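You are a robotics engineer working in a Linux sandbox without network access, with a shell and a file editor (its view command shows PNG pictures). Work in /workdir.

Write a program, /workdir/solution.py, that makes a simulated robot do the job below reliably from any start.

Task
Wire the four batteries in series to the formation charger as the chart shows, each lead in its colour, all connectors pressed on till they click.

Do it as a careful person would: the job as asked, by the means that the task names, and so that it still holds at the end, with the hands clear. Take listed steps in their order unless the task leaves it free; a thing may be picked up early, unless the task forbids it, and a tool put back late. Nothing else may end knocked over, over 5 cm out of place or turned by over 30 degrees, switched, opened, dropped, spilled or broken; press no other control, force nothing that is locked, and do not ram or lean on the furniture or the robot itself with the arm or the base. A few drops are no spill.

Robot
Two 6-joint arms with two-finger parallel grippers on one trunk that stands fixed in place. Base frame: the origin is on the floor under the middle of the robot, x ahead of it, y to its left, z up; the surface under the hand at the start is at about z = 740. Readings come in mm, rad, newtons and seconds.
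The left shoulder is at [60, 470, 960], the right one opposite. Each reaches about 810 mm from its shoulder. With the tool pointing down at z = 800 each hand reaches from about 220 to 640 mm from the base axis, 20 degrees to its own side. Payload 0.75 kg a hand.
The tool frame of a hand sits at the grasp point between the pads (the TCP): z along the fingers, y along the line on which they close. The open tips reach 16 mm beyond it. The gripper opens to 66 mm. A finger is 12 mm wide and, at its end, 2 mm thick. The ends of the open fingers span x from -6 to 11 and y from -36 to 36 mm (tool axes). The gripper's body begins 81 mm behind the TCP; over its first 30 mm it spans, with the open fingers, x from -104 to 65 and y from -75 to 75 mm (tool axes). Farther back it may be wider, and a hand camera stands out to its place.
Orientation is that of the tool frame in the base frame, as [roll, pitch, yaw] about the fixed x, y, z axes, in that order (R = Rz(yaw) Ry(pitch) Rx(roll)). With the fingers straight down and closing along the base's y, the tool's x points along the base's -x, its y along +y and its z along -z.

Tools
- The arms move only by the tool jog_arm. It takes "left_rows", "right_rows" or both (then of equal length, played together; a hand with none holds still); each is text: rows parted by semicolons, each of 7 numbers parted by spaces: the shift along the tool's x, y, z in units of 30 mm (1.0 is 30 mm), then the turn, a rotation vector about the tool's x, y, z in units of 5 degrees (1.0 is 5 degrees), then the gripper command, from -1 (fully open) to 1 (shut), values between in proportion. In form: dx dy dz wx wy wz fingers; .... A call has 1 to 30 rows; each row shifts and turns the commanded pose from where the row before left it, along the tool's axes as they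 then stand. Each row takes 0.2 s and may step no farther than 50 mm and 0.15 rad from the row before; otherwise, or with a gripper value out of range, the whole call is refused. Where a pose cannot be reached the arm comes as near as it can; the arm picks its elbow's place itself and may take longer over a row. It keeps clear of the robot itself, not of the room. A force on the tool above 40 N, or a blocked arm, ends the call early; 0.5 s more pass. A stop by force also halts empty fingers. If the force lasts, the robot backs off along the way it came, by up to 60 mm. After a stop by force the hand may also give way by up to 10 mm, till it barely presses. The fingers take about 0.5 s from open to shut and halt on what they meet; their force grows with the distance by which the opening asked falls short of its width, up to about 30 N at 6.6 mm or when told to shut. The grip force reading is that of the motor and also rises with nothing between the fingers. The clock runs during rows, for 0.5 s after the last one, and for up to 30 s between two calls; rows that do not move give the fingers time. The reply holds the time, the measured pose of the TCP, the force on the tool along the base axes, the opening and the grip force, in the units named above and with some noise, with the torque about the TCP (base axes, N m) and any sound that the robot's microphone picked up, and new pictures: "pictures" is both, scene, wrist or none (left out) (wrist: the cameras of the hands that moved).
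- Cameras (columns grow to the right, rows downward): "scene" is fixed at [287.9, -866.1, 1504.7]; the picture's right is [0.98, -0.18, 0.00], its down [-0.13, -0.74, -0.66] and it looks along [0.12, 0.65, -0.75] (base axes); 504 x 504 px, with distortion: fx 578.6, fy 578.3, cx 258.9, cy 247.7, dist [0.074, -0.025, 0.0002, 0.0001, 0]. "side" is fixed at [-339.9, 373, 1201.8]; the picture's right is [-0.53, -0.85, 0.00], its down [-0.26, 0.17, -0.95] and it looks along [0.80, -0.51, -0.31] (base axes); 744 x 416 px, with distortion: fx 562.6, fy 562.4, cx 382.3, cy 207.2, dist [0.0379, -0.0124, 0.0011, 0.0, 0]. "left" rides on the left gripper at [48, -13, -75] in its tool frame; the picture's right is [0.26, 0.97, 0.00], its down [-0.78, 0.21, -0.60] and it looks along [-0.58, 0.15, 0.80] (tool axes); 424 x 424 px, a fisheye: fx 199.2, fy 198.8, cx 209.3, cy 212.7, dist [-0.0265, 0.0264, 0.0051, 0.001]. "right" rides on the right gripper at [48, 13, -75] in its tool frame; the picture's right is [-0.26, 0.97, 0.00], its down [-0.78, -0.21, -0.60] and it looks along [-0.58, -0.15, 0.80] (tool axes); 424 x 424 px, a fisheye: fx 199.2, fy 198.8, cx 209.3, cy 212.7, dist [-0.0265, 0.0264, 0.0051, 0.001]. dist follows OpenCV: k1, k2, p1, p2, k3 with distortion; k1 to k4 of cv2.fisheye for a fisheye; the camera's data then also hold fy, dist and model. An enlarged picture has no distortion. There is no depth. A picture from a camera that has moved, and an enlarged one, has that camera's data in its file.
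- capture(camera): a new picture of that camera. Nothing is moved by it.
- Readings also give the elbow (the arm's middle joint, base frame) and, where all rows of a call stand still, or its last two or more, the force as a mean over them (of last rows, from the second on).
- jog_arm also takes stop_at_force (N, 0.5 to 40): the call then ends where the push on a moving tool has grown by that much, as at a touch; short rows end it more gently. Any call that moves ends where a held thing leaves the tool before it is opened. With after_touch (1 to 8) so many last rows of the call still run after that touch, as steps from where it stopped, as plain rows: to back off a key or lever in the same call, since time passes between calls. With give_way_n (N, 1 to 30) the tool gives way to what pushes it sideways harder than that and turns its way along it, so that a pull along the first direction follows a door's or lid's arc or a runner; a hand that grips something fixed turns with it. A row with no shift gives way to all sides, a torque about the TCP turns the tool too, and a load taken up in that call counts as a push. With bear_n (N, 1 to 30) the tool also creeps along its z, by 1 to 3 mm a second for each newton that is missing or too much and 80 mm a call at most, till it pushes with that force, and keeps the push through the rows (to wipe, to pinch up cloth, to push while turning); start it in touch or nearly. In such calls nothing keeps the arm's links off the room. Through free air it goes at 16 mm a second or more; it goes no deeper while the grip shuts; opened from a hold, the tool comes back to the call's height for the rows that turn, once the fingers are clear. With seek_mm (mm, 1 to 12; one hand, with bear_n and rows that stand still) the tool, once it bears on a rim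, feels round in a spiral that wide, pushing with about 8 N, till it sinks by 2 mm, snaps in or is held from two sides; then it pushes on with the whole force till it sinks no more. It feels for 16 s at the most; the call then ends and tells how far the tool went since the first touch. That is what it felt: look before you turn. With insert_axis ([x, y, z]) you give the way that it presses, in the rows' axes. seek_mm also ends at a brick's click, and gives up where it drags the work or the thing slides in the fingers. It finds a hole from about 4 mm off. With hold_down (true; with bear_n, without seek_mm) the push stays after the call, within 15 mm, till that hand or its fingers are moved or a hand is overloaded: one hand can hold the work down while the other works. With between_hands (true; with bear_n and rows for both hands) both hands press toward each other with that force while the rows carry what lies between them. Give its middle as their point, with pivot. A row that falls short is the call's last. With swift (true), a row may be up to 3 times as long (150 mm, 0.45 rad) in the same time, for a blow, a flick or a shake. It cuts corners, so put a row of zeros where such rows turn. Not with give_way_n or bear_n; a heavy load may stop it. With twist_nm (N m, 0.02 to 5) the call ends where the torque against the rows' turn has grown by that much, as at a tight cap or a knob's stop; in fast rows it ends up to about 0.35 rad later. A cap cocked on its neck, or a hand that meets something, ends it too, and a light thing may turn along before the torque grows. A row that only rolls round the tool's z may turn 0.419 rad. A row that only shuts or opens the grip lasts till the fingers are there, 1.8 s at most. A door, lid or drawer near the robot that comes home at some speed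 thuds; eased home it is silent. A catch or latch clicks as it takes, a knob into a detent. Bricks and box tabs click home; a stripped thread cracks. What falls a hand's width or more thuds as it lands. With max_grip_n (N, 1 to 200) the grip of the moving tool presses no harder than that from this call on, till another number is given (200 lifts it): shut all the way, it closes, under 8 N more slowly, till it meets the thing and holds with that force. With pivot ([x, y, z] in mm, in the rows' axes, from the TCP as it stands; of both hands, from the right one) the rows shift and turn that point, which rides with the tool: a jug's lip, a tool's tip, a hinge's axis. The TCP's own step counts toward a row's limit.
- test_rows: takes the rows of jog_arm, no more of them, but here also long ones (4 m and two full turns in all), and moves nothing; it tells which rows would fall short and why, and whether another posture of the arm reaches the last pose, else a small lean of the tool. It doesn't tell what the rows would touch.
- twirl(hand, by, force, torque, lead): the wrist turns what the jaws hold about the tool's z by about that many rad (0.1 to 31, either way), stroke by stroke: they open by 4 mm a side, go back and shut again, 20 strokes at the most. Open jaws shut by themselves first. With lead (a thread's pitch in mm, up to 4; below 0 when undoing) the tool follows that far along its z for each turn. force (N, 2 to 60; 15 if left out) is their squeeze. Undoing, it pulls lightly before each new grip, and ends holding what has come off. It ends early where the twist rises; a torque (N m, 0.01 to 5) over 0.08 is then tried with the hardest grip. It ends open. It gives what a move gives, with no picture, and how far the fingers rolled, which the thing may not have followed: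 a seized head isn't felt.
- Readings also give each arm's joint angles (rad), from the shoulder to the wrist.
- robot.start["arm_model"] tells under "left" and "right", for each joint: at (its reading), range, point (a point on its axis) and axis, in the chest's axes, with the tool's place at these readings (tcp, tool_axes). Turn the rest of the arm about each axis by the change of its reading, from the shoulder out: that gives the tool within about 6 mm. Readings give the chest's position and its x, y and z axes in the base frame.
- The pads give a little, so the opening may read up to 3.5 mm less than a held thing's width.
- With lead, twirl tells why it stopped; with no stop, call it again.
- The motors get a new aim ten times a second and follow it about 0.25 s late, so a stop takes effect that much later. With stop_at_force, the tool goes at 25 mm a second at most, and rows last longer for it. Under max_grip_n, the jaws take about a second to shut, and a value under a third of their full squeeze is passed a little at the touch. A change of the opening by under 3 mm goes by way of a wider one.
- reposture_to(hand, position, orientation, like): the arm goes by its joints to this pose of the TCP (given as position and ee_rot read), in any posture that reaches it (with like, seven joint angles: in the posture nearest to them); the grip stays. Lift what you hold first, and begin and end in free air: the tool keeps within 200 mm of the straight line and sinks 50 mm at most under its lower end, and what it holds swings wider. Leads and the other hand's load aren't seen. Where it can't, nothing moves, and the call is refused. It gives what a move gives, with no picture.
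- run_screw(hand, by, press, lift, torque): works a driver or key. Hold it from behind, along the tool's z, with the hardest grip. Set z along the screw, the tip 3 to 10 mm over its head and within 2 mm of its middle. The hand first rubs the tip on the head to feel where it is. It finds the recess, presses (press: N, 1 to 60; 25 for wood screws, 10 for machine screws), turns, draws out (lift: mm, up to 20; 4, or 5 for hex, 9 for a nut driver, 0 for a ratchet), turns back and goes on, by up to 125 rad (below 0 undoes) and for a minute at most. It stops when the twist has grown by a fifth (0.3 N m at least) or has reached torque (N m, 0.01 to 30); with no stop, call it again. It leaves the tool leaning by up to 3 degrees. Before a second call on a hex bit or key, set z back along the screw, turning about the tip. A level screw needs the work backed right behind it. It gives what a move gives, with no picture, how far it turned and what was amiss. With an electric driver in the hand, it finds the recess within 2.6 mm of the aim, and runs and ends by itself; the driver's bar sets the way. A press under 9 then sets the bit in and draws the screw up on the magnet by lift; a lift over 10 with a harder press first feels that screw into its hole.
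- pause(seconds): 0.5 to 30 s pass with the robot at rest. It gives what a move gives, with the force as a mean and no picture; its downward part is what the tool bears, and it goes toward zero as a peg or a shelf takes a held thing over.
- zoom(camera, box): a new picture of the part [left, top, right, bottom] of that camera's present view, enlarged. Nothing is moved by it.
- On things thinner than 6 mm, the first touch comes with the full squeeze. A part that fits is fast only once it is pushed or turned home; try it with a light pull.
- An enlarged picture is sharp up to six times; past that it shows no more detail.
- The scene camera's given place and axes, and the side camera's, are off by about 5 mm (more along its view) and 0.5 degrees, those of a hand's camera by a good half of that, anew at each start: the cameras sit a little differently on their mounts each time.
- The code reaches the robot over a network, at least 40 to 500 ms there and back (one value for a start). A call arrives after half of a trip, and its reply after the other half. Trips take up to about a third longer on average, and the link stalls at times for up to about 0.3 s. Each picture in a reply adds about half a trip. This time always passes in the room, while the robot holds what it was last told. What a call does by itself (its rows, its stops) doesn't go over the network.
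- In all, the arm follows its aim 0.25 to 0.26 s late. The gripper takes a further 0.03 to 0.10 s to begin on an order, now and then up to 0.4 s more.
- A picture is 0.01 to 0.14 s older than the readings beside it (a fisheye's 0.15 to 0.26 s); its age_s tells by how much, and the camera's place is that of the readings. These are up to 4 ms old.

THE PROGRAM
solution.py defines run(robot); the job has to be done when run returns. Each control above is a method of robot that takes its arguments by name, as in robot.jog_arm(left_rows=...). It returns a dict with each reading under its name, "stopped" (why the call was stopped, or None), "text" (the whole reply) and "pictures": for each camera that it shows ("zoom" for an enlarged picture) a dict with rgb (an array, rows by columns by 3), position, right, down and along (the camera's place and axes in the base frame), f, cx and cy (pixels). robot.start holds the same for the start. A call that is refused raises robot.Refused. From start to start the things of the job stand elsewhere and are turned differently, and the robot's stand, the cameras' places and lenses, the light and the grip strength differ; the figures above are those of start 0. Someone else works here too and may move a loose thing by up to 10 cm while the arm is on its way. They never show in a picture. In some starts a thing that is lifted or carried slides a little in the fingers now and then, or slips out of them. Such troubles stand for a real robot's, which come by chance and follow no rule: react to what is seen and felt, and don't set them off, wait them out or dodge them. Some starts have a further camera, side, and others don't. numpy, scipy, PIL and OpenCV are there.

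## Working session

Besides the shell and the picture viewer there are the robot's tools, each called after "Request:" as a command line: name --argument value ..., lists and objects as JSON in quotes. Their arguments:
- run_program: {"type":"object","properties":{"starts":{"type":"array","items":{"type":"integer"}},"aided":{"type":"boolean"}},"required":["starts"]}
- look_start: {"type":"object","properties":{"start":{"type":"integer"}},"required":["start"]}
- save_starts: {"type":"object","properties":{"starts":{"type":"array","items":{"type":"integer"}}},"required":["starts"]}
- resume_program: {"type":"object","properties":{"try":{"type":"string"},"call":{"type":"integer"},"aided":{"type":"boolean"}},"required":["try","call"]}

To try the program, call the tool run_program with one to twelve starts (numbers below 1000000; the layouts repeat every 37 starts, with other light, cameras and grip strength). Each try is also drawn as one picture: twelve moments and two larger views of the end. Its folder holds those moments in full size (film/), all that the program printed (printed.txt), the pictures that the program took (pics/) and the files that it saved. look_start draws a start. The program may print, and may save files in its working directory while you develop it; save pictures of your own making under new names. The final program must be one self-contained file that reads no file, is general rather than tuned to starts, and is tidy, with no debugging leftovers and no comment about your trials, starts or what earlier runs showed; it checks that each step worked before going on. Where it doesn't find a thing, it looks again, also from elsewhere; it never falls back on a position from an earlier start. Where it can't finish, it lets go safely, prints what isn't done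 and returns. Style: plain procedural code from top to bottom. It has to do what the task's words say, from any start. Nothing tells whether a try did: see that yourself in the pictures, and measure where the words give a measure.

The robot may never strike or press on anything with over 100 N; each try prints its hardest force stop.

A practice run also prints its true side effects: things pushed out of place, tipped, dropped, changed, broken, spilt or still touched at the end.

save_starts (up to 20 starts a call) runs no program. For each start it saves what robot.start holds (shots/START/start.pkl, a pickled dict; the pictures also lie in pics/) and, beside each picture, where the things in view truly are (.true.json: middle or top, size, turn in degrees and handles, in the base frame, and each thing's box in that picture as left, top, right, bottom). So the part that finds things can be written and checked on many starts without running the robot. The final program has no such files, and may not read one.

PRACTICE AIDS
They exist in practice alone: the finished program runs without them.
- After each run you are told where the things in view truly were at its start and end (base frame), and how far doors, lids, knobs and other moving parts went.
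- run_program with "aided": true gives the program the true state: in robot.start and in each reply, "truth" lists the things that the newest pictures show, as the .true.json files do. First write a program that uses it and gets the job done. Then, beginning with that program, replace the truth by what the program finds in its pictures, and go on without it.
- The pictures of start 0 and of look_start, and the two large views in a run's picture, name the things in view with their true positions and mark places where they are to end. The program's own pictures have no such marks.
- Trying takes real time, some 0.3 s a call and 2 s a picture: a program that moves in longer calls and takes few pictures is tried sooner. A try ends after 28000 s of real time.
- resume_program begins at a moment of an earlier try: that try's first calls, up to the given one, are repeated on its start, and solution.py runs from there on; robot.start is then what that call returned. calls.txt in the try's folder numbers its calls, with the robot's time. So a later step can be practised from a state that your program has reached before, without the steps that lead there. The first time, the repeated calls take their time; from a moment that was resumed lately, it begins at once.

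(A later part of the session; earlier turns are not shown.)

Request:
run_program --starts '[100,101,102,103,104,105,106,107,108,109,110,112]' --aided true

```text
start 100: the program ran to its end; ended at 762 s after 324 calls; force stops 0; side effects: none; picture: runs/027_start100/film.png
truly, at the start (base frame, mm): red lead middle [442.0, 364.0, 753.0]; red connector middle [324.0, 317.0, 756.0], turned 28.0 degrees; red connector middle [528.0, 358.0, 756.0], turned -50.0 degrees; black lead middle [438.0, -250.0, 755.0]; black connector middle [323.0, -274.0, 756.0], turned -64.0 degrees; black connector middle [528.0, -230.0, 756.0], turned 50.0 degrees; black lead middle [475.0, -234.0, 764.0]; black connector middle [514.0, -274.0, 756.0], turned 85.0 degrees; black connector middle [472.0, -269.0, 756.0], turned -7.0 degrees; black lead middle [396.0, -361.0, 754.0]; black connector middle [325.0, -384.0, 756.0], turned 172.0 degrees; black connector middle [529.0, -339.0, 756.0], turned -155.0 degrees; blue lead middle [435.0, 394.0, 751.0]; blue connector middle [335.0, 373.0, 756.0], turned -96.0 degrees; blue connector middle [538.0, 412.0, 756.0], turned 93.0 degrees; knurled thumb nut middle [400.0, -490.0, 750.0], turned -90.0 degrees
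truly, at the end (base frame, mm): red lead middle [413.0, 197.0, 869.0]; red connector middle [413.0, 220.0, 848.0], turned 112.0 degrees; red connector middle [413.0, 124.0, 848.0], turned -39.0 degrees; black lead middle [579.0, -97.0, 797.0]; black connector middle [538.0, -36.0, 848.0], turned -23.0 degrees; black connector middle [584.0, -183.0, 756.0], turned 163.0 degrees; black lead middle [463.0, -300.0, 775.0]; black connector middle [516.0, -299.0, 751.0], turned 176.0 degrees; black connector middle [478.0, -287.0, 751.0], turned 12.0 degrees; black lead middle [396.0, -361.0, 754.0]; black connector middle [325.0, -384.0, 756.0], turned 172.0 degrees; black connector middle [529.0, -339.0, 756.0], turned -155.0 degrees; blue lead middle [518.0, 218.0, 863.0]; blue connector middle [536.0, 124.0, 847.0], turned 64.0 degrees; blue connector middle [537.0, 220.0, 847.0], turned 51.0 degrees; wiring chart middle [727.0, -53.0, 873.0], turned -90.0 degrees

start 101: the program ran to its end; ended at 765 s after 378 calls; force stops 1, the hardest at 40 N; side effects: none; picture: runs/027_start101/film.png
truly, at the start (base frame, mm): red lead middle [482.0, 378.0, 749.0]; red connector middle [374.0, 317.0, 756.0], turned 15.0 degrees; red connector middle [579.0, 361.0, 756.0], turned 128.0 degrees; black lead middle [462.0, -256.0, 756.0]; black connector middle [373.0, -274.0, 756.0], turned 160.0 degrees; black connector middle [579.0, -229.0, 756.0], turned -98.0 degrees; black lead middle [516.0, -187.0, 760.0]; black connector middle [607.0, -172.0, 756.0], turned -94.0 degrees; black connector middle [482.0, -184.0, 756.0], turned -169.0 degrees; black lead middle [478.0, -329.0, 749.0]; black connector middle [374.0, -383.0, 756.0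], turned -4.0 degrees; black connector middle [578.0, -339.0, 756.0], turned 135.0 degrees; blue lead middle [476.0, 388.0, 761.0]; blue connector middle [383.0, 372.0, 756.0], turned 177.0 degrees; blue connector middle [589.0, 416.0, 756.0], turned -92.0 degrees
truly, at the end (base frame, mm): red lead middle [423.0, 199.0, 840.0]; red connector middle [463.0, 220.0, 847.0], turned 110.0 degrees; red connector middle [463.0, 124.0, 848.0], turned 115.0 degrees; black lead middle [462.0, -256.0, 756.0]; black connector middle [373.0, -274.0, 756.0], turned 160.0 degrees; black connector middle [579.0, -229.0, 756.0], turned -98.0 degrees; black lead middle [516.0, -187.0, 760.0]; black connector middle [607.0, -172.0, 756.0], turned -94.0 degrees; black connector middle [482.0, -184.0, 756.0], turned -169.0 degrees; black lead middle [478.0, -329.0, 749.0]; black connector middle [374.0, -383.0, 756.0], turned -4.0 degrees; black connector middle [578.0, -339.0, 756.0], turned 135.0 degrees; blue lead middle [623.0, 181.0, 838.0]; blue connector middle [587.0, 124.0, 847.0], turned -76.0 degrees; blue connector middle [587.0, 220.0, 846.0], turned 87.0 degrees; knurled thumb nut middle [450.0, -490.0, 750.0], turned -90.0 degrees

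start 102: the program ran to its end; ended at 761 s after 315 calls; force stops 0; side effects: form plug0a is still touched; picture: runs/027_start102/film.png
truly, at the start (base frame, mm): red lead middle [481.0, 285.0, 747.0]; red connector middle [430.0, 291.0, 757.0], turned 38.0 degrees; red connector middle [528.0, 261.0, 756.0], turned 54.0 degrees; black lead middle [397.0, -345.0, 753.0]; black connector middle [325.0, -374.0, 756.0], turned 176.0 degrees; black connector middle [530.0, -329.0, 757.0], turned -162.0 degrees; black lead middle [528.0, -389.0, 751.0]; black connector middle [426.0, -358.0, 756.0], turned 76.0 degrees; black connector middle [612.0, -445.0, 756.0], turned -41.0 degrees; black lead middle [426.0, -434.0, 749.0]; black connector middle [324.0, -483.0, 756.0], turned -13.0 degrees; black connector middle [528.0, -439.0, 756.0], turned 140.0 degrees; blue lead middle [417.0, 320.0, 754.0]; blue connector middle [334.0, 271.0, 756.0], turned 137.0 degrees; blue connector middle [539.0, 316.0, 757.0], turned 121.0 degrees
truly, at the end (base frame, mm): red lead middle [381.0, 154.0, 823.0]; red connector middle [413.0, 119.0, 853.0], turned 85.0 degrees; red connector middle [369.0, 225.0, 751.0], turned -72.0 degrees; black lead middle [397.0, -345.0, 753.0]; black connector middle [325.0, -374.0, 756.0], turned 176.0 degrees; black connector middle [530.0, -329.0, 757.0], turned -162.0 degrees; black lead middle [528.0, -389.0, 751.0]; black connector middle [426.0, -358.0, 756.0], turned 76.0 degrees; black connector middle [612.0, -445.0, 756.0], turned -41.0 degrees; black lead middle [426.0, -434.0, 749.0]; black connector middle [324.0, -483.0, 756.0], turned -13.0 degrees; black connector middle [528.0, -439.0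, 756.0], turned 140.0 degrees; blue lead middle [549.0, 61.0, 867.0]; blue connector middle [537.0, 24.0, 847.0], turned -77.0 degrees; blue connector middle [537.0, 118.0, 848.0], turned 25.0 degrees; knurled thumb nut middle [400.0, -590.0, 750.0], turned -90.0 degrees

start 103: the program ran to its end; ended at 761 s after 368 calls; force stops 0; side effects: form plug2b is still touched; picture: runs/027_start103/film.png
truly, at the start (base frame, mm): red lead middle [356.0, 196.0, 754.0]; red connector middle [349.0, 282.0, 756.0], turned 53.0 degrees; red connector middle [314.0, 109.0, 756.0], turned -44.0 degrees; black lead middle [419.0, -341.0, 760.0]; black connector middle [323.0, -373.0, 756.0], turned -126.0 degrees; black connector middle [529.0, -330.0, 756.0], turned 93.0 degrees; black lead middle [434.0, -395.0, 756.0]; black connector middle [339.0, -430.0, 756.0], turned -135.0 degrees; black connector middle [545.0, -383.0, 751.0], turned 110.0 degrees; black lead middle [517.0, -438.0, 757.0]; black connector middle [508.0, -342.0, 756.0], turned -87.0 degrees; black connector middle [512.0, -409.0, 756.0], turned -35.0 degrees; blue lead middle [492.0, 271.0, 749.0]; blue connector middle [387.0, 261.0, 756.0], turned 21.0 degrees; blue connector middle [568.0, 271.0, 756.0], turned -102.0 degrees
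truly, at the end (base frame, mm): red lead middle [410.0, 104.0, 871.0]; red connector middle [414.0, 121.0, 848.0], turned 104.0 degrees; red connector middle [414.0, 24.0, 848.0], turned 113.0 degrees; black lead middle [419.0, -341.0, 760.0]; black connector middle [323.0, -373.0, 756.0], turned -126.0 degrees; black connector middle [529.0, -330.0, 756.0], turned 93.0 degrees; black lead middle [497.0, -455.0, 768.0]; black connector middle [559.0, -496.0, 753.0], turned -107.0 degrees; black connector middle [425.0, -413.0, 754.0], turned 118.0 degrees; black lead middle [512.0, -435.0, 754.0]; black connector middle [507.0, -338.0, 756.0], turned -87.0 degrees; black connector middle [511.0, -407.0, 756.0], turned -39.0 degrees; blue lead middle [534.0, 112.0, 844.0]; blue connector middle [537.0, 23.0, 848.0], turned 103.0 degrees; blue connector middle [537.0, 120.0, 847.0], turned 38.0 degrees; knurled thumb nut middle [400.0, -590.0, 750.0], turned -90.0 degrees

start 104: the program ran to its end; ended at 763 s after 360 calls; force stops 0; side effects: none; picture: runs/027_start104/film.png
truly, at the start (base frame, mm): red lead middle [421.0, 340.0, 757.0]; red connector middle [323.0, 317.0, 756.0], turned -102.0 degrees; red connector middle [530.0, 361.0, 756.0], turned 99.0 degrees; black lead middle [433.0, -289.0, 755.0]; black connector middle [342.0, -265.0, 756.0], turned -124.0 degrees; black connector middle [519.0, -224.0, 756.0], turned -59.0 degrees; black lead middle [592.0, -146.0, 769.0]; black connector middle [652.0, -67.0, 756.0], turned -158.0 degrees; black connector middle [568.0, -245.0, 756.0], turned 30.0 degrees; black lead middle [678.0, -361.0, 749.0]; black connector middle [586.0, -397.0, 756.0], turned 55.0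 degrees; black connector middle [728.0, -272.0, 756.0], turned -114.0 degrees; blue lead middle [689.0, 423.0, 752.0]; blue connector middle [604.0, 407.0, 756.0], turned -24.0 degrees; blue connector middle [679.0, 411.0, 756.0], turned 90.0 degrees
truly, at the end (base frame, mm): red lead middle [418.0, 201.0, 854.0]; red connector middle [413.0, 124.0, 846.0], turned -38.0 degrees; red connector middle [413.0, 219.0, 847.0], turned 111.0 degrees; black lead middle [493.0, -136.0, 815.0]; black connector middle [490.0, -216.0, 751.0], turned -66.0 degrees; black connector middle [537.0, -36.0, 847.0], turned -92.0 degrees; black lead middle [444.0, -401.0, 766.0]; black connector middle [415.0, -312.0, 751.0], turned -93.0 degrees; black connector middle [509.0, -415.0, 751.0], turned 36.0 degrees; black lead middle [678.0, -361.0, 749.0]; black connector middle [586.0, -397.0, 756.0], turned 55.0 degrees; black connector middle [728.0, -272.0, 756.0], turned -114.0 degrees; blue lead middle [540.0, 225.0, 873.0]; blue connector middle [537.0, 220.0, 847.0], turned 45.0 degrees; blue connector middle [537.0, 123.0, 848.0], turned 103.0 degrees; drive cone middle [490.0, -500.0, 754.0], turned -90.0 degrees

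start 105: the program ran to its end; ended at 761 s after 352 calls; force stops 1, the hardest at 42 N; side effects: form blue lead4 is still touched; picture: runs/027_start105/film.png
truly, at the start (base frame, mm): red lead middle [309.0, 60.0, 755.0]; red connector middle [273.0, -59.0, 756.0], turned 23.0 degrees; red connector middle [285.0, 151.0, 756.0], turned 34.0 degrees; black lead middle [398.0, -358.0, 755.0]; black connector middle [274.0, -373.0, 756.0], turned -34.0 degrees; black connector middle [479.0, -329.0, 756.0], turned -48.0 degrees; black lead middle [422.0, -496.0, 750.0]; black connector middle [412.0, -524.0, 756.0], turned -105.0 degrees; black connector middle [364.0, -396.0, 756.0], turned -25.0 degrees; black lead middle [441.0, -460.0, 753.0]; black connector middle [457.0, -346.0, 756.0], turned -99.0 degrees; black connector middle [498.0, -563.0, 756.0], turned 120.0 degrees; blue lead middle [383.0, 303.0, 759.0]; blue connector middle [287.0, 272.0, 756.0], turned -162.0 degrees; blue connector middle [501.0, 323.0, 751.0], turned 139.0 degrees; wiring chart middle [730.0, -19.0, 873.0], turned -109.0 degrees
truly, at the end (base frame, mm): red lead middle [310.0, 57.0, 754.0]; red connector middle [273.0, -60.0, 756.0], turned 19.0 degrees; red connector middle [286.0, 151.0, 756.0], turned 27.0 degrees; black lead middle [398.0, -358.0, 755.0]; black connector middle [274.0, -373.0, 756.0], turned -34.0 degrees; black connector middle [479.0, -329.0, 756.0], turned -48.0 degrees; black lead middle [422.0, -496.0, 750.0]; black connector middle [412.0, -524.0, 756.0], turned -105.0 degrees; black connector middle [364.0, -396.0, 756.0], turned -25.0 degrees; black lead middle [441.0, -460.0, 753.0]; black connector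 middle [457.0, -346.0, 756.0], turned -99.0 degrees; black connector middle [498.0, -563.0, 756.0], turned 120.0 degrees; blue lead middle [561.0, 96.0, 790.0]; blue connector middle [625.0, 70.0, 759.0], turned 164.0 degrees; blue connector middle [487.0, 120.0, 847.0], turned 8.0 degrees; wiring chart middle [730.0, -19.0, 873.0], turned -109.0 degrees

start 106: the program ran to its end; ended at 769 s after 354 calls; force stops 1, the hardest at 40 N; side effects: none; picture: runs/027_start106/film.png
truly, at the start (base frame, mm): red lead middle [263.0, 138.0, 751.0]; red connector middle [283.0, 205.0, 756.0], turned -148.0 degrees; red connector middle [291.0, 71.0, 756.0], turned 42.0 degrees; black lead middle [581.0, -297.0, 763.0]; black connector middle [587.0, -335.0, 756.0], turned -137.0 degrees; black connector middle [607.0, -274.0, 757.0], turned 66.0 degrees; black lead middle [383.0, -429.0, 749.0]; black connector middle [284.0, -478.0, 756.0], turned -14.0 degrees; black connector middle [489.0, -434.0, 756.0], turned 157.0 degrees; black lead middle [274.0, -348.0, 782.0]; black connector middle [292.0, -261.0, 756.0], turned -17.0 degrees; black connector middle [281.0, -438.0, 756.0], turned 168.0 degrees; blue lead middle [392.0, 231.0, 748.0]; blue connector middle [337.0, 211.0, 757.0], turned -145.0 degrees; blue connector middle [518.0, 222.0, 756.0], turned 174.0 degrees
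truly, at the end (base frame, mm): red lead middle [339.0, 78.0, 847.0]; red connector middle [363.0, 70.0, 847.0], turned 89.0 degrees; red connector middle [361.0, -26.0, 848.0], turned 88.0 degrees; black lead middle [581.0, -297.0, 763.0]; black connector middle [587.0, -335.0, 756.0], turned -137.0 degrees; black connector middle [607.0, -274.0, 757.0], turned 66.0 degrees; black lead middle [383.0, -429.0, 749.0]; black connector middle [284.0, -478.0, 756.0], turned -14.0 degrees; black connector middle [489.0, -434.0, 756.0], turned 157.0 degrees; black lead middle [274.0, -348.0, 782.0]; black connector middle [292.0, -261.0, 756.0], turned -17.0 degrees; black connector middle [281.0, -438.0, 756.0], turned 168.0 degrees; blue lead middle [490.0, 30.0, 840.0]; blue connector middle [489.0, -25.0, 850.0], turned -73.0 degrees; blue connector middle [487.0, 70.0, 847.0], turned 83.0 degrees; drive cone middle [440.0, -650.0, 754.0], turned -90.0 degrees

start 107: the program ran to its end; ended at 761 s after 354 calls; force stops 0; side effects: form plug0b is still touched; form red lead0 is still touched; picture: runs/027_start107/film.png
truly, at the start (base frame, mm): red lead middle [454.0, 194.0, 751.0]; red connector middle [375.0, 165.0, 756.0], turned -122.0 degrees; red connector middle [578.0, 212.0, 756.0], turned -154.0 degrees; black lead middle [517.0, -443.0, 758.0]; black connector middle [514.0, -349.0, 756.0], turned 8.0 degrees; black connector middle [441.0, -518.0, 756.0], turned -31.0 degrees; black lead middle [475.0, -456.0, 753.0]; black connector middle [385.0, -479.0, 756.0], turned 147.0 degrees; black connector middle [590.0, -433.0, 756.0], turned -93.0 degrees; black lead middle [471.0, -463.0, 749.0]; black connector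 middle [374.0, -533.0, 756.0], turned 40.0 degrees; black connector middle [579.0, -489.0, 756.0], turned 151.0 degrees; blue lead middle [481.0, 242.0, 757.0]; blue connector middle [383.0, 221.0, 756.0], turned -109.0 degrees; blue connector middle [589.0, 266.0, 756.0], turned 102.0 degrees; knurled thumb nut middle [450.0, -640.0, 750.0], turned -90.0 degrees
truly, at the end (base frame, mm): red lead middle [454.0, 28.0, 839.0]; red connector middle [465.0, 71.0, 848.0], turned 136.0 degrees; red connector middle [463.0, -26.0, 851.0], turned -110.0 degrees; black lead middle [517.0, -443.0, 758.0]; black connector middle [441.0, -518.0, 756.0], turned -31.0 degrees; black lead middle [475.0, -456.0, 753.0]; black connector middle [385.0, -479.0, 756.0], turned 147.0 degrees; black connector middle [590.0, -433.0, 756.0], turned -93.0 degrees; black lead middle [471.0, -463.0, 749.0]; black connector middle [374.0, -533.0, 756.0], turned 40.0 degrees; black connector middle [579.0, -489.0, 756.0], turned 151.0 degrees; blue lead middle [565.0, 67.0, 857.0]; blue connector middle [587.0, -26.0, 847.0], turned 49.0 degrees; blue connector middle [587.0, 70.0, 847.0], turned 119.0 degrees; wiring chart middle [790.0, -53.0, 873.0], turned -80.0 degrees; knurled thumb nut middle [450.0, -640.0, 750.0], turned -90.0 degrees

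start 108: the program ran to its end; ended at 769 s after 376 calls; force stops 0; side effects: none; picture: runs/027_start108/film.png
truly, at the start (base frame, mm): red lead middle [417.0, 269.0, 754.0]; red connector middle [324.0, 267.0, 756.0], turned -125.0 degrees; red connector middle [529.0, 311.0, 756.0], turned -95.0 degrees; black lead middle [433.0, -256.0, 749.0]; black connector middle [324.0, -324.0, 756.0], turned 49.0 degrees; black connector middle [528.0, -279.0, 756.0], turned 98.0 degrees; black lead middle [458.0, -334.0, 753.0]; black connector middle [334.0, -379.0, 756.0], turned 50.0 degrees; black connector middle [539.0, -335.0, 756.0], turned 35.0 degrees; black lead middle [424.0, -413.0, 749.0]; black connector middle [324.0, -433.0, 756.0], turned -50.0 degrees; black connector middle [528.0, -389.0, 756.0], turned 142.0 degrees; blue lead middle [422.0, 305.0, 750.0]; blue connector middle [335.0, 322.0, 756.0], turned -100.0 degrees; blue connector middle [539.0, 366.0, 756.0], turned -146.0 degrees; knurled thumb nut middle [400.0, -540.0, 750.0], turned -90.0 degrees
truly, at the end (base frame, mm): red lead middle [432.0, 143.0, 840.0]; red connector middle [414.0, 74.0, 848.0], turned 100.0 degrees; red connector middle [413.0, 170.0, 847.0], turned 128.0 degrees; black lead middle [585.0, -179.0, 794.0]; black connector middle [582.0, -286.0, 751.0], turned 55.0 degrees; black connector middle [537.0, -86.0, 847.0], turned -86.0 degrees; black lead middle [458.0, -334.0, 753.0]; black connector middle [334.0, -379.0, 756.0], turned 50.0 degrees; black connector middle [539.0, -335.0, 756.0], turned 35.0 degrees; black lead middle [424.0, -413.0, 749.0]; black connector middle [324.0, -433.0, 756.0], turned -50.0 degrees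; black connector middle [528.0, -389.0, 756.0], turned 142.0 degrees; blue lead middle [549.0, 181.0, 861.0]; blue connector middle [537.0, 74.0, 848.0], turned 71.0 degrees; blue connector middle [537.0, 170.0, 847.0], turned 114.0 degrees; drive cone middle [490.0, -550.0, 754.0], turned -90.0 degrees

start 109: the program ran to its end; ended at 760 s after 372 calls; force stops 1, the hardest at 40 N; side effects: form plug1b is still touched; picture: runs/027_start109/film.png
truly, at the start (base frame, mm): red lead middle [616.0, 228.0, 757.0]; red connector middle [611.0, 264.0, 756.0], turned 64.0 degrees; red connector middle [615.0, 141.0, 756.0], turned 174.0 degrees; black lead middle [416.0, -294.0, 748.0]; black connector middle [324.0, -323.0, 756.0], turned -41.0 degrees; black connector middle [529.0, -279.0, 756.0], turned -173.0 degrees; black lead middle [295.0, -433.0, 751.0]; black connector middle [328.0, -356.0, 756.0], turned 173.0 degrees; black connector middle [340.0, -450.0, 756.0], turned -83.0 degrees; black lead middle [434.0, -423.0, 767.0]; black connector middle [421.0, -414.0, 756.0], turned -134.0 degrees; black connector middle [528.0, -388.0, 756.0], turned -105.0 degrees; blue lead middle [430.0, 340.0, 748.0]; blue connector middle [335.0, 321.0, 756.0], turned -44.0 degrees; blue connector middle [538.0, 367.0, 756.0], turned -141.0 degrees; knurled thumb nut middle [400.0, -540.0, 750.0], turned -90.0 degrees
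truly, at the end (base frame, mm): red lead middle [435.0, 121.0, 861.0]; red connector middle [413.0, 169.0, 847.0], turned 98.0 degrees; red connector middle [413.0, 74.0, 848.0], turned -43.0 degrees; black lead middle [508.0, -198.0, 826.0]; black connector middle [499.0, -271.0, 751.0], turned -34.0 degrees; black connector middle [537.0, -85.0, 866.0], turned -104.0 degrees; black lead middle [295.0, -433.0, 751.0]; black connector middle [328.0, -357.0, 756.0], turned 173.0 degrees; black connector middle [340.0, -450.0, 756.0], turned -83.0 degrees; black lead middle [434.0, -423.0, 767.0]; black connector middle [421.0, -414.0, 756.0], turned -134.0 degrees; black connector middle [528.0, -388.0, 756.0], turned -105.0 degrees; blue lead middle [534.0, 110.0, 847.0]; blue connector middle [537.0, 74.0, 847.0], turned 150.0 degrees; blue connector middle [537.0, 168.0, 848.0], turned 96.0 degrees; wiring chart middle [823.0, 25.0, 873.0], turned -97.0 degrees

start 110: the program ran to its end; ended at 764 s after 367 calls; force stops 0; side effects: form plug1b is still touched; picture: runs/027_start110/film.png
truly, at the start (base frame, mm): red lead middle [465.0, 234.0, 755.0]; red connector middle [374.0, 217.0, 756.0], turned 155.0 degrees; red connector middle [580.0, 260.0, 756.0], turned -95.0 degrees; black lead middle [471.0, -348.0, 755.0]; black connector middle [373.0, -374.0, 756.0], turned 78.0 degrees; black connector middle [579.0, -329.0, 756.0], turned -113.0 degrees; black lead middle [477.0, -382.0, 756.0]; black connector middle [384.0, -429.0, 756.0], turned 131.0 degrees; black connector middle [589.0, -384.0, 756.0], turned 93.0 degrees; black lead middle [495.0, -431.0, 752.0]; black connector middle [374.0, -484.0, 756.0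], turned 50.0 degrees; black connector middle [579.0, -440.0, 756.0], turned 55.0 degrees; blue lead middle [566.0, 367.0, 749.0]; blue connector middle [453.0, 337.0, 756.0], turned 51.0 degrees; blue connector middle [685.0, 347.0, 756.0], turned 138.0 degrees
truly, at the end (base frame, mm): red lead middle [458.0, 67.0, 847.0]; red connector middle [463.0, 24.0, 847.0], turned -27.0 degrees; red connector middle [463.0, 119.0, 847.0], turned 127.0 degrees; black lead middle [517.0, -336.0, 947.0]; black connector middle [520.0, -338.0, 814.0], turned 104.0 degrees; black connector middle [546.0, -308.0, 1045.0], turned -120.0 degrees; black lead middle [477.0, -382.0, 756.0]; black connector middle [384.0, -429.0, 756.0], turned 131.0 degrees; black connector middle [589.0, -384.0, 756.0], turned 93.0 degrees; black lead middle [495.0, -431.0, 752.0]; black connector middle [374.0, -484.0, 756.0], turned 50.0 degrees; black connector middle [579.0, -440.0, 756.0], turned 55.0 degrees; blue lead middle [580.0, 96.0, 852.0]; blue connector middle [587.0, 120.0, 847.0], turned 96.0 degrees; blue connector middle [588.0, 24.0, 848.0], turned 171.0 degrees; drive cone middle [540.0, -600.0, 754.0], turned -90.0 degrees

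start 112: the program ran to its end; ended at 762 s after 315 calls; force stops 0; side effects: form plug0a is still touched; form red lead0 is still touched; picture: runs/027_start112/film.png
truly, at the start (base frame, mm): red lead middle [583.0, 346.0, 765.0]; red connector middle [598.0, 467.0, 756.0], turned -142.0 degrees; red connector middle [635.0, 279.0, 756.0], turned -129.0 degrees; black lead middle [302.0, -28.0, 749.0]; black connector middle [350.0, 34.0, 756.0], turned 145.0 degrees; black connector middle [321.0, -62.0, 756.0], turned -77.0 degrees; black lead middle [442.0, -331.0, 759.0]; black connector middle [332.0, -327.0, 756.0], turned -95.0 degrees; black connector middle [540.0, -279.0, 756.0], turned -61.0 degrees; black lead middle [410.0, -366.0, 755.0]; black connector middle [322.0, -385.0, 756.0], turned -179.0 degrees; black connector middle [529.0, -341.0, 756.0], turned 146.0 degrees; blue lead middle [482.0, 418.0, 749.0]; blue connector middle [387.0, 361.0, 756.0], turned 83.0 degrees; blue connector middle [570.0, 371.0, 757.0], turned 84.0 degrees
truly, at the end (base frame, mm): red lead middle [408.0, 322.0, 799.0]; red connector middle [402.0, 378.0, 756.0], turned -13.0 degrees; red connector middle [413.0, 219.0, 847.0], turned 110.0 degrees; black lead middle [302.0, -28.0, 749.0]; black connector middle [350.0, 34.0, 756.0], turned 145.0 degrees; black connector middle [321.0, -62.0, 756.0], turned -77.0 degrees; black lead middle [442.0, -331.0, 759.0]; black connector middle [332.0, -327.0, 756.0], turned -95.0 degrees; black connector middle [540.0, -279.0, 756.0], turned -61.0 degrees; black lead middle [410.0, -366.0, 755.0]; black connector middle [322.0, -385.0, 756.0], turned -179.0 degrees; black connector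 middle [529.0, -341.0, 756.0], turned 146.0 degrees; blue lead middle [547.0, 177.0, 846.0]; blue connector middle [538.0, 124.0, 847.0], turned -77.0 degrees; blue connector middle [514.0, 229.0, 839.0], turned 76.0 degrees; knurled thumb nut middle [400.0, -490.0, 750.0], turned -90.0 degrees
```

```bash
cd /workdir; for s in 100 101 102 103 104 105 106 107 108 109 110 112; do echo "== $s"; grep -E "PIVOT|pivot|look_in_hand|take |plug |!!|settle|Error|FAILED|HEAP|set_down" runs/027_start$s/log.txt | grep -v "best_option" | sed -e 's/ q \[.*//' -e 's/ #[0-9]*//' -e 's/| true \[[^]]*\]//' | cut -c1-210; done > /tmp/o.txt; wc /tmp/o.txt; sed -n 1,130p /tmp/o.txt
```

```text
  344  4197 23601 /tmp/o.txt
== 100
[225s] take lean -12 s 14.2 off 0.2 around -15
[262s] plug charger- CLICKED 
[310s] take lean 64 s 7.9 off 0.2 around 120
[312s] pivot_plans 134 lean 44 s 7.9 off 0.2 around 120 at (147.0,355.0,751.0) tilt 90 top@120 boot@-150/-16 
[320s] pivot end [1.9 2.2 7.4] [1.7 2.  7.4] ang [-1.1 -0.6  0. ] [7.8, 1.4, 2.6] 20.8
[324s] look_in_hand lean 62 s 8.6 off 0.4 around 120 mouth moved [-2.1  0.  -1.5] now (142.9,353.1,787.5) tilt 86 top@119 boot@-152/-16  err [0.9 0.1 0.5] tilt 89 yaw -150.0 
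[324s] pivot lean 62 s 8.6 off 0.4 around 120 
[361s] plug D- CLICKED 
[423s] take lean 0 s 10.1 off 1.1 around -15
[465s] plug charger+ CLICKED 
[517s] take lean 70 s 6.6 off 0.4 around -98
[519s] pivot_plans 163 lean 63 s 6.6 off 0.4 around -98 at (-73.0,375.0,751.0) tilt 90 top@30 boot@-60/-8 
[537s] pivot end [ 1.3 -1.8  2.3] [ 1.2 -1.7  2. ] ang [-0.1  0.2  0.3] [-2.7, -1.6, 11.7] 20.5
[542s] look_in_hand lean 66 s 5.5 off 0.5 around -107 mouth moved [ 0.9 -0.  -0.9] now (-67.2,381.7,791.4) tilt 69 top@30 boot@-53/-16  err [-1.2 -0.3 -0.6] tilt 74 yaw -55.0 
[542s] pivot lean 66 s 5.5 off 0.5 around -107 
[603s] plug A+ CLICKED 
[679s] take lean -24 s 9.3 off 0.1 around 23
[714s] plug C- CLICKED 
    if world.reply and world.reply['time']>LIMIT: raise TimeoutError
TimeoutError
== 101
[205s] take lean 1 s 11.9 off 0.5 around 158
[243s] plug charger- CLICKED 
[290s] take lean 90 s 5.6 off 0.7 around -120
[292s] pivot_plans 58 lean 44 s 5.6 off 0.7 around -120 at (57.0,375.0,751.0) tilt 90 top@90 boot@0/-30 
[299s] !! jog_arm stopped in row 1 (left hand): the force on the tool passed its limit at 40 N (the readings are from after the stop); the commanded pose is now the measured one None
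[304s] pivot end [ 1.7 -2.5  6.6] [51.5 43.3 62.2] ang [-21.7  11.2  -0.2] [8.0, 1.2, -3.4] 20.5
[308s] look_in_hand lean 86 s 3.8 off 0.9 around -131 mouth moved [ 0.7 -0.  -2.4] now (87.7,388.3,841.2) tilt 101 top@101 boot@7/-20  err [-0.3 -0.7 -2.8] tilt 101 yaw 8.0 
[308s] pivot lean 86 s 3.8 off 0.9 around -131 
[320s] set_down done 
[367s] take lean 90 s 8.0 off 0.1 around -112
[369s] pivot_plans 117 lean 51 s 8.0 off 0.1 around -112 at (47.0,375.0,751.0) tilt 90 top@75 boot@-15/-22 
[377s] pivot end [6.9 7.1 8.2] [7.2 5.9 8. ] ang [-0.9 -0.9 -0. ] [-1.6, 3.0, 12.8] 20.5
[381s] look_in_hand lean 69 s 7.9 off 0.8 around -108 mouth moved [-0.8  0.  -1.3] now (123.1,344.4,825.0) tilt 88 top@83 boot@-8/3  err [-0.9  0.4 -1. ] tilt 100 yaw -11.0 
[381s] pivot lean 69 s 7.9 off 0.8 around -108 
[393s] set_down done 
[446s] take lean 80 s 8.0 off 0.1 around -112
[447s] pivot_plans 136 lean 51 s 8.0 off 0.1 around -112 at (47.0,375.0,751.0) tilt 90 top@75 boot@-15/-22 
[455s] pivot end [3.5 3.6 4.1] [3.7 3.1 4. ] ang [-0.6 -0.1 -0.4] [-8.2, 0.3, 9.0] 20.5
[459s] look_in_hand lean 61 s 7.4 off 0.1 around -110 mouth moved [-0.3  0.  -1.3] now (120.9,376.3,786.9) tilt 102 top@87 boot@-3/-2  err [-1.1  1.3 -2.1] tilt 110 yaw -4.0 
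[459s] pivot lean 61 s 7.4 off 0.1 around -110 
[493s] lower_on_post D- FAILED
[493s] plug D- OFF 
[496s] look_in_hand lean 60 s 6.6 off 1.3 around -109 mouth moved [1.4 0.  0.7] now (93.5,149.9,886.0) tilt 23 top@-33 boot@-67/-20  err [-0.5 -0.1 -1. ] tilt 27 yaw -70.0 
[562s] plug D- CLICKED 
[625s] take lean -0 s 13.1 off 0.5 around -0
[661s] plug charger+ CLICKED 
[709s] take lean 90 s 5.1 off 1.3 around 106
[711s] pivot_plans 75 lean 57 s 5.1 off 1.3 around 106 at (-73.0,375.0,751.0) tilt 90 top@75 boot@165/-16 
[721s] pivot end [ 1.1 -0.1  1.9] [ 1.2 -0.2  1.9] ang [-0.4 -0.6 -0.2] [-2.9, -0.5, 10.3] 20.5
[726s] look_in_hand lean 61 s 4.6 off 1.2 around 108 mouth moved [ 0.4 -0.  -0.5] now (-141.4,343.8,789.7) tilt 95 top@75 boot@167/-18  err [-0.4 -1.2 -0.3] tilt 100 yaw 168.0 
[726s] pivot lean 61 s 4.6 off 1.2 around 108 cpu 4
[757s] plug A+ CLICKED 
    if world.reply and world.reply['time']>LIMIT: raise TimeoutError
TimeoutError
== 102
[222s] take lean 24 s 15.2 off 0.5 around -173
[256s] plug charger- CLICKED 
[315s] take lean 80 s 5.5 off 1.2 around -105
[317s] pivot_plans 28 lean 51 s 5.5 off 1.2 around -105 at (107.0,365.0,751.0) tilt 90 top@90 boot@-0/-15 
[325s] pivot end [3.1 0.7 6.3] [2.7 0.5 6.4] ang [-0.1 -1.8  0. ] [-3.3, 0.4, 10.3] 20.5
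[329s] look_in_hand lean 61 s 5.5 off 0.7 around -108 mouth moved [-0.2  0.  -0.4] now (136.5,333.9,788.1) tilt 103 top@90 boot@-4/-18  err [-0.5 -0.1  0.1] tilt 106 yaw -4.0 
[329s] pivot lean 61 s 5.5 off 0.7 around -108 
[355s] lower_on_post D- FAILED
[355s] plug D- OFF 
[358s] look_in_hand lean 61 s 4.6 off 0.5 around -108 mouth moved [ 0.9 -0.  -0.3] now (91.1,153.6,876.8) tilt 26 top@-60 boot@-101/-20  err [-0.9  0.6 -1.2] tilt 29 yaw -103.0 
[385s] lower_on_post D- FAILED
[385s] plug D- OFF 
[388s] look_in_hand lean 60 s 4.6 off 0.9 around -109 mouth moved [-0.2  0.  -0.3] now (89.5,171.2,884.6) tilt 25 top@-30 boot@-67/-21  err [-1.5  0.2 -0.4] tilt 29 yaw -70.0 
[420s] settle 9.8 1.6 [ 2.8 -2.1 16.3] [ 2.3 -3.7 17.4] [ 2.1 -4.8 18.3] [ 2.3 -3.4 18. ] [ 2.1 -4.8 17.7] [ 2.1 -5.8 17.7] [ 2.5 -2.9 17.3] [ 2.  -4.5 17.6] F [-1.3, 2.4, 23.8]
[420s] lower_on_post D- FAILED
[420s] plug D- OFF 
[424s] look_in_hand lean 60 s 4.5 off 0.6 around -109 mouth moved [ 0.2 -0.   0.2] now (67.1,120.7,860.5) tilt 27 top@-68 boot@-104/-22  err [-0.9  0.7 -0.5] tilt 30 yaw -107.0 
[452s] lower_on_post D- FAILED
[452s] plug D- OFF 
[456s] look_in_hand lean 59 s 4.4 off 0.7 around -109 mouth moved [ 0.1 -0.  -0. ] now (114.7,139.4,880.0) tilt 25 top@-72 boot@-106/-22  err [-1.3  0.4  0. ] tilt 29 yaw -108.0 
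[472s] set_down done 
[531s] take lean 90 s 7.9 off 0.2 around -112
[533s] pivot_plans 71 lean 51 s 7.9 off 0.2 around -112 at (107.0,365.0,751.0) tilt 90 top@90 boot@0/-22 
[542s] pivot end [ 3.5 -1.5  4.8] [ 3.3 -1.7  4.6] ang [-0.2 -1.   1.4] [3.4, -0.8, 8.3] 20.8
[548s] look_in_hand lean 55 s 8.5 off 0.8 around -108 mouth moved [-0.5  0.   0.4] now (136.0,291.9,821.9) tilt 96 top@88 boot@-4/-17  err [-0.   0.9  0.9] tilt 101 yaw -5.0 
[548s] pivot lean 55 s 8.5 off 0.8 around -108 
[579s] lower_on_post D- FAILED
[579s] plug D- OFF 
[591s] look_in_hand lean 54 s 7.5 off 1.4 around -106 mouth moved [ 1.3 -0.  -0. ] now (119.8,247.8,879.0) tilt 5 top@80 boot@-124/4  err [-1.2  1.8 -0. ] tilt 3 yaw -126.0 
[624s] plug D- CLICKED 
[692s] take lean 100 s 6.6 off 0.3 around -23
[694s] pivot_plans 196 lean 44 s 6.6 off 0.3 around -23 at (-53.0,395.0,751.0) tilt 90 top@45 boot@-45/67 cpu 5
[713s] pivot end [3.2 1.9 4.3] [2.8 1.3 3.6] ang [-0.7 -0.4 -0.4] [-3.5, 2.2, 13.1] 20.8
[718s] look_in_hand lean 55 s 9.8 off 0.4 around -18 mouth moved [-3.5  0.   0.8] now (-85.8,393.4,787.0) tilt 80 top@46 boot@-71/68  err [-1.8 -1.6 -1. ] tilt 81 yaw -74.0 
[718s] pivot lean 55 s 9.8 off 0.4 around -18 cpu 7
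    if world.reply and world.reply['time']>LIMIT: raise TimeoutError
TimeoutError
== 103
[207s] take lean 12 s 10.9 off 0.1 around 165
[245s] plug charger- CLICKED 
[286s] take lean 99 s 4.5 off 1.1 around 83
[288s] pivot_plans 8 lean 63 s 4.5 off 1.1 around 83 at (67.0,375.0,751.0) tilt 90 top@105 boot@-165/7 
[297s] pivot end [4.  1.3 7. ] [3.7 0.6 6.7] ang [-1.5 -0.6  0.3] [4.8, 0.0, 4.4] 20.2
[300s] look_in_hand lean 64 s 6.6 off 1.1 around 82 mouth moved [-0.9 -0.   2.8] now (65.8,400.6,787.8) tilt 91 top@105 boot@-165/7  err [-2.2  1.6  3.8] tilt 96 yaw -167.0 
[300s] pivot lean 64 s 6.6 off 1.1 around 82 
[336s] settle 14.3 1.6 [ 0.5 -6.3 24.7] [ 0.8 -6.8 24.2] [ 0.8 -8.4 24.8] [ 0.5 -8.2 24.7] [ 0.7 -7.9 24.7] [ 0.5 -8.2 24.9] [ 0.8 -7.4 25. ] [ 1.  -7.7 24.2] F [-2.6, 3.8, 20.3]
[336s] lower_on_post D- FAILED
[336s] plug D- OFF 
[339s] look_in_hand lean 66 s 6.1 off 2.6 around 79 mouth moved [0.8 0.  1. ] now (86.8,148.5,851.0) tilt 29 top@-57 boot@75/20  err [-1.2  1.5 -1. ] tilt 31 yaw 79.0 
[339s] plug D- OFF 
[341s] look_in_hand lean 65 s 6.3 off 2.7 around 79 mouth moved [ 0.  -0.   0.2] now (90.3,155.0,880.3) tilt 28 top@-58 boot@75/20  err [-1.7  2.  -0.7] tilt 31 yaw 80.0 
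[356s] settle 1.8 1.6 [-1.3 -1.4 -0.6] [-1.3 -1.1 -0.2] [-1.6 -2.   0.7] [-1.9 -1.9  1.6] [-1.  -1.5 -3.1] F [-5.4, 3.8, 0.3]
[379s] plug D- CLICKED 
[440s] take lean 12 s 11.3 off 1.1 around 158
[479s] plug charger+ CLICKED 
[524s] take lean 100 s 6.6 off 1.1 around 83
[525s] pivot_plans 39 lean 70 s 6.6 off 1.1 around 83 at (-73.0,375.0,751.0) tilt 90 top@75 boot@165/7 
[535s] pivot end [ -1.1 -13.7   6.4] [ -1.4 -14.1   6.1] ang [-0.4 -0.7  3.1] [0.3, -9.6, 15.5] 20.7
[541s] look_in_hand lean 72 s 6.9 off 0.3 around 89 mouth moved [0.2 0.  1.2] now (-134.4,259.7,826.2) tilt 92 top@75 boot@165/1  err [-1.4 -2.3  1.2] tilt 100 yaw 163.0 
[541s] pivot lean 72 s 6.9 off 0.3 around 89 
[573s] plug A+ CLICKED 
[649s] take lean 24 s 12.7 off 0.8 around 150
[650s] in_a_heap HEAP 
[670s] set_down done 
[746s] take lean 91 s 6.9 off 0.0 around 8
[747s] pivot_plans 209 lean 44 s 6.9 off 0.0 around 8 at (-53.0,-315.0,751.0) tilt 90 top@75 boot@165/82 cpu 5
[761s] pivot end [1.6 4.5 6.2] [1.7 2.7 4.5] ang [ 0.  -0.4  0.1] [-6.3, -0.4, 13.2] 20.7
    held = pivot(arm, held, link, post, anchor)
  File "solution.py", line 1516, in pivot
    if world.reply and world.reply['time']>LIMIT: raise TimeoutError
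TimeoutError
== 104
[204s] take lean 24 s 11.5 off 1.2 around -150
```

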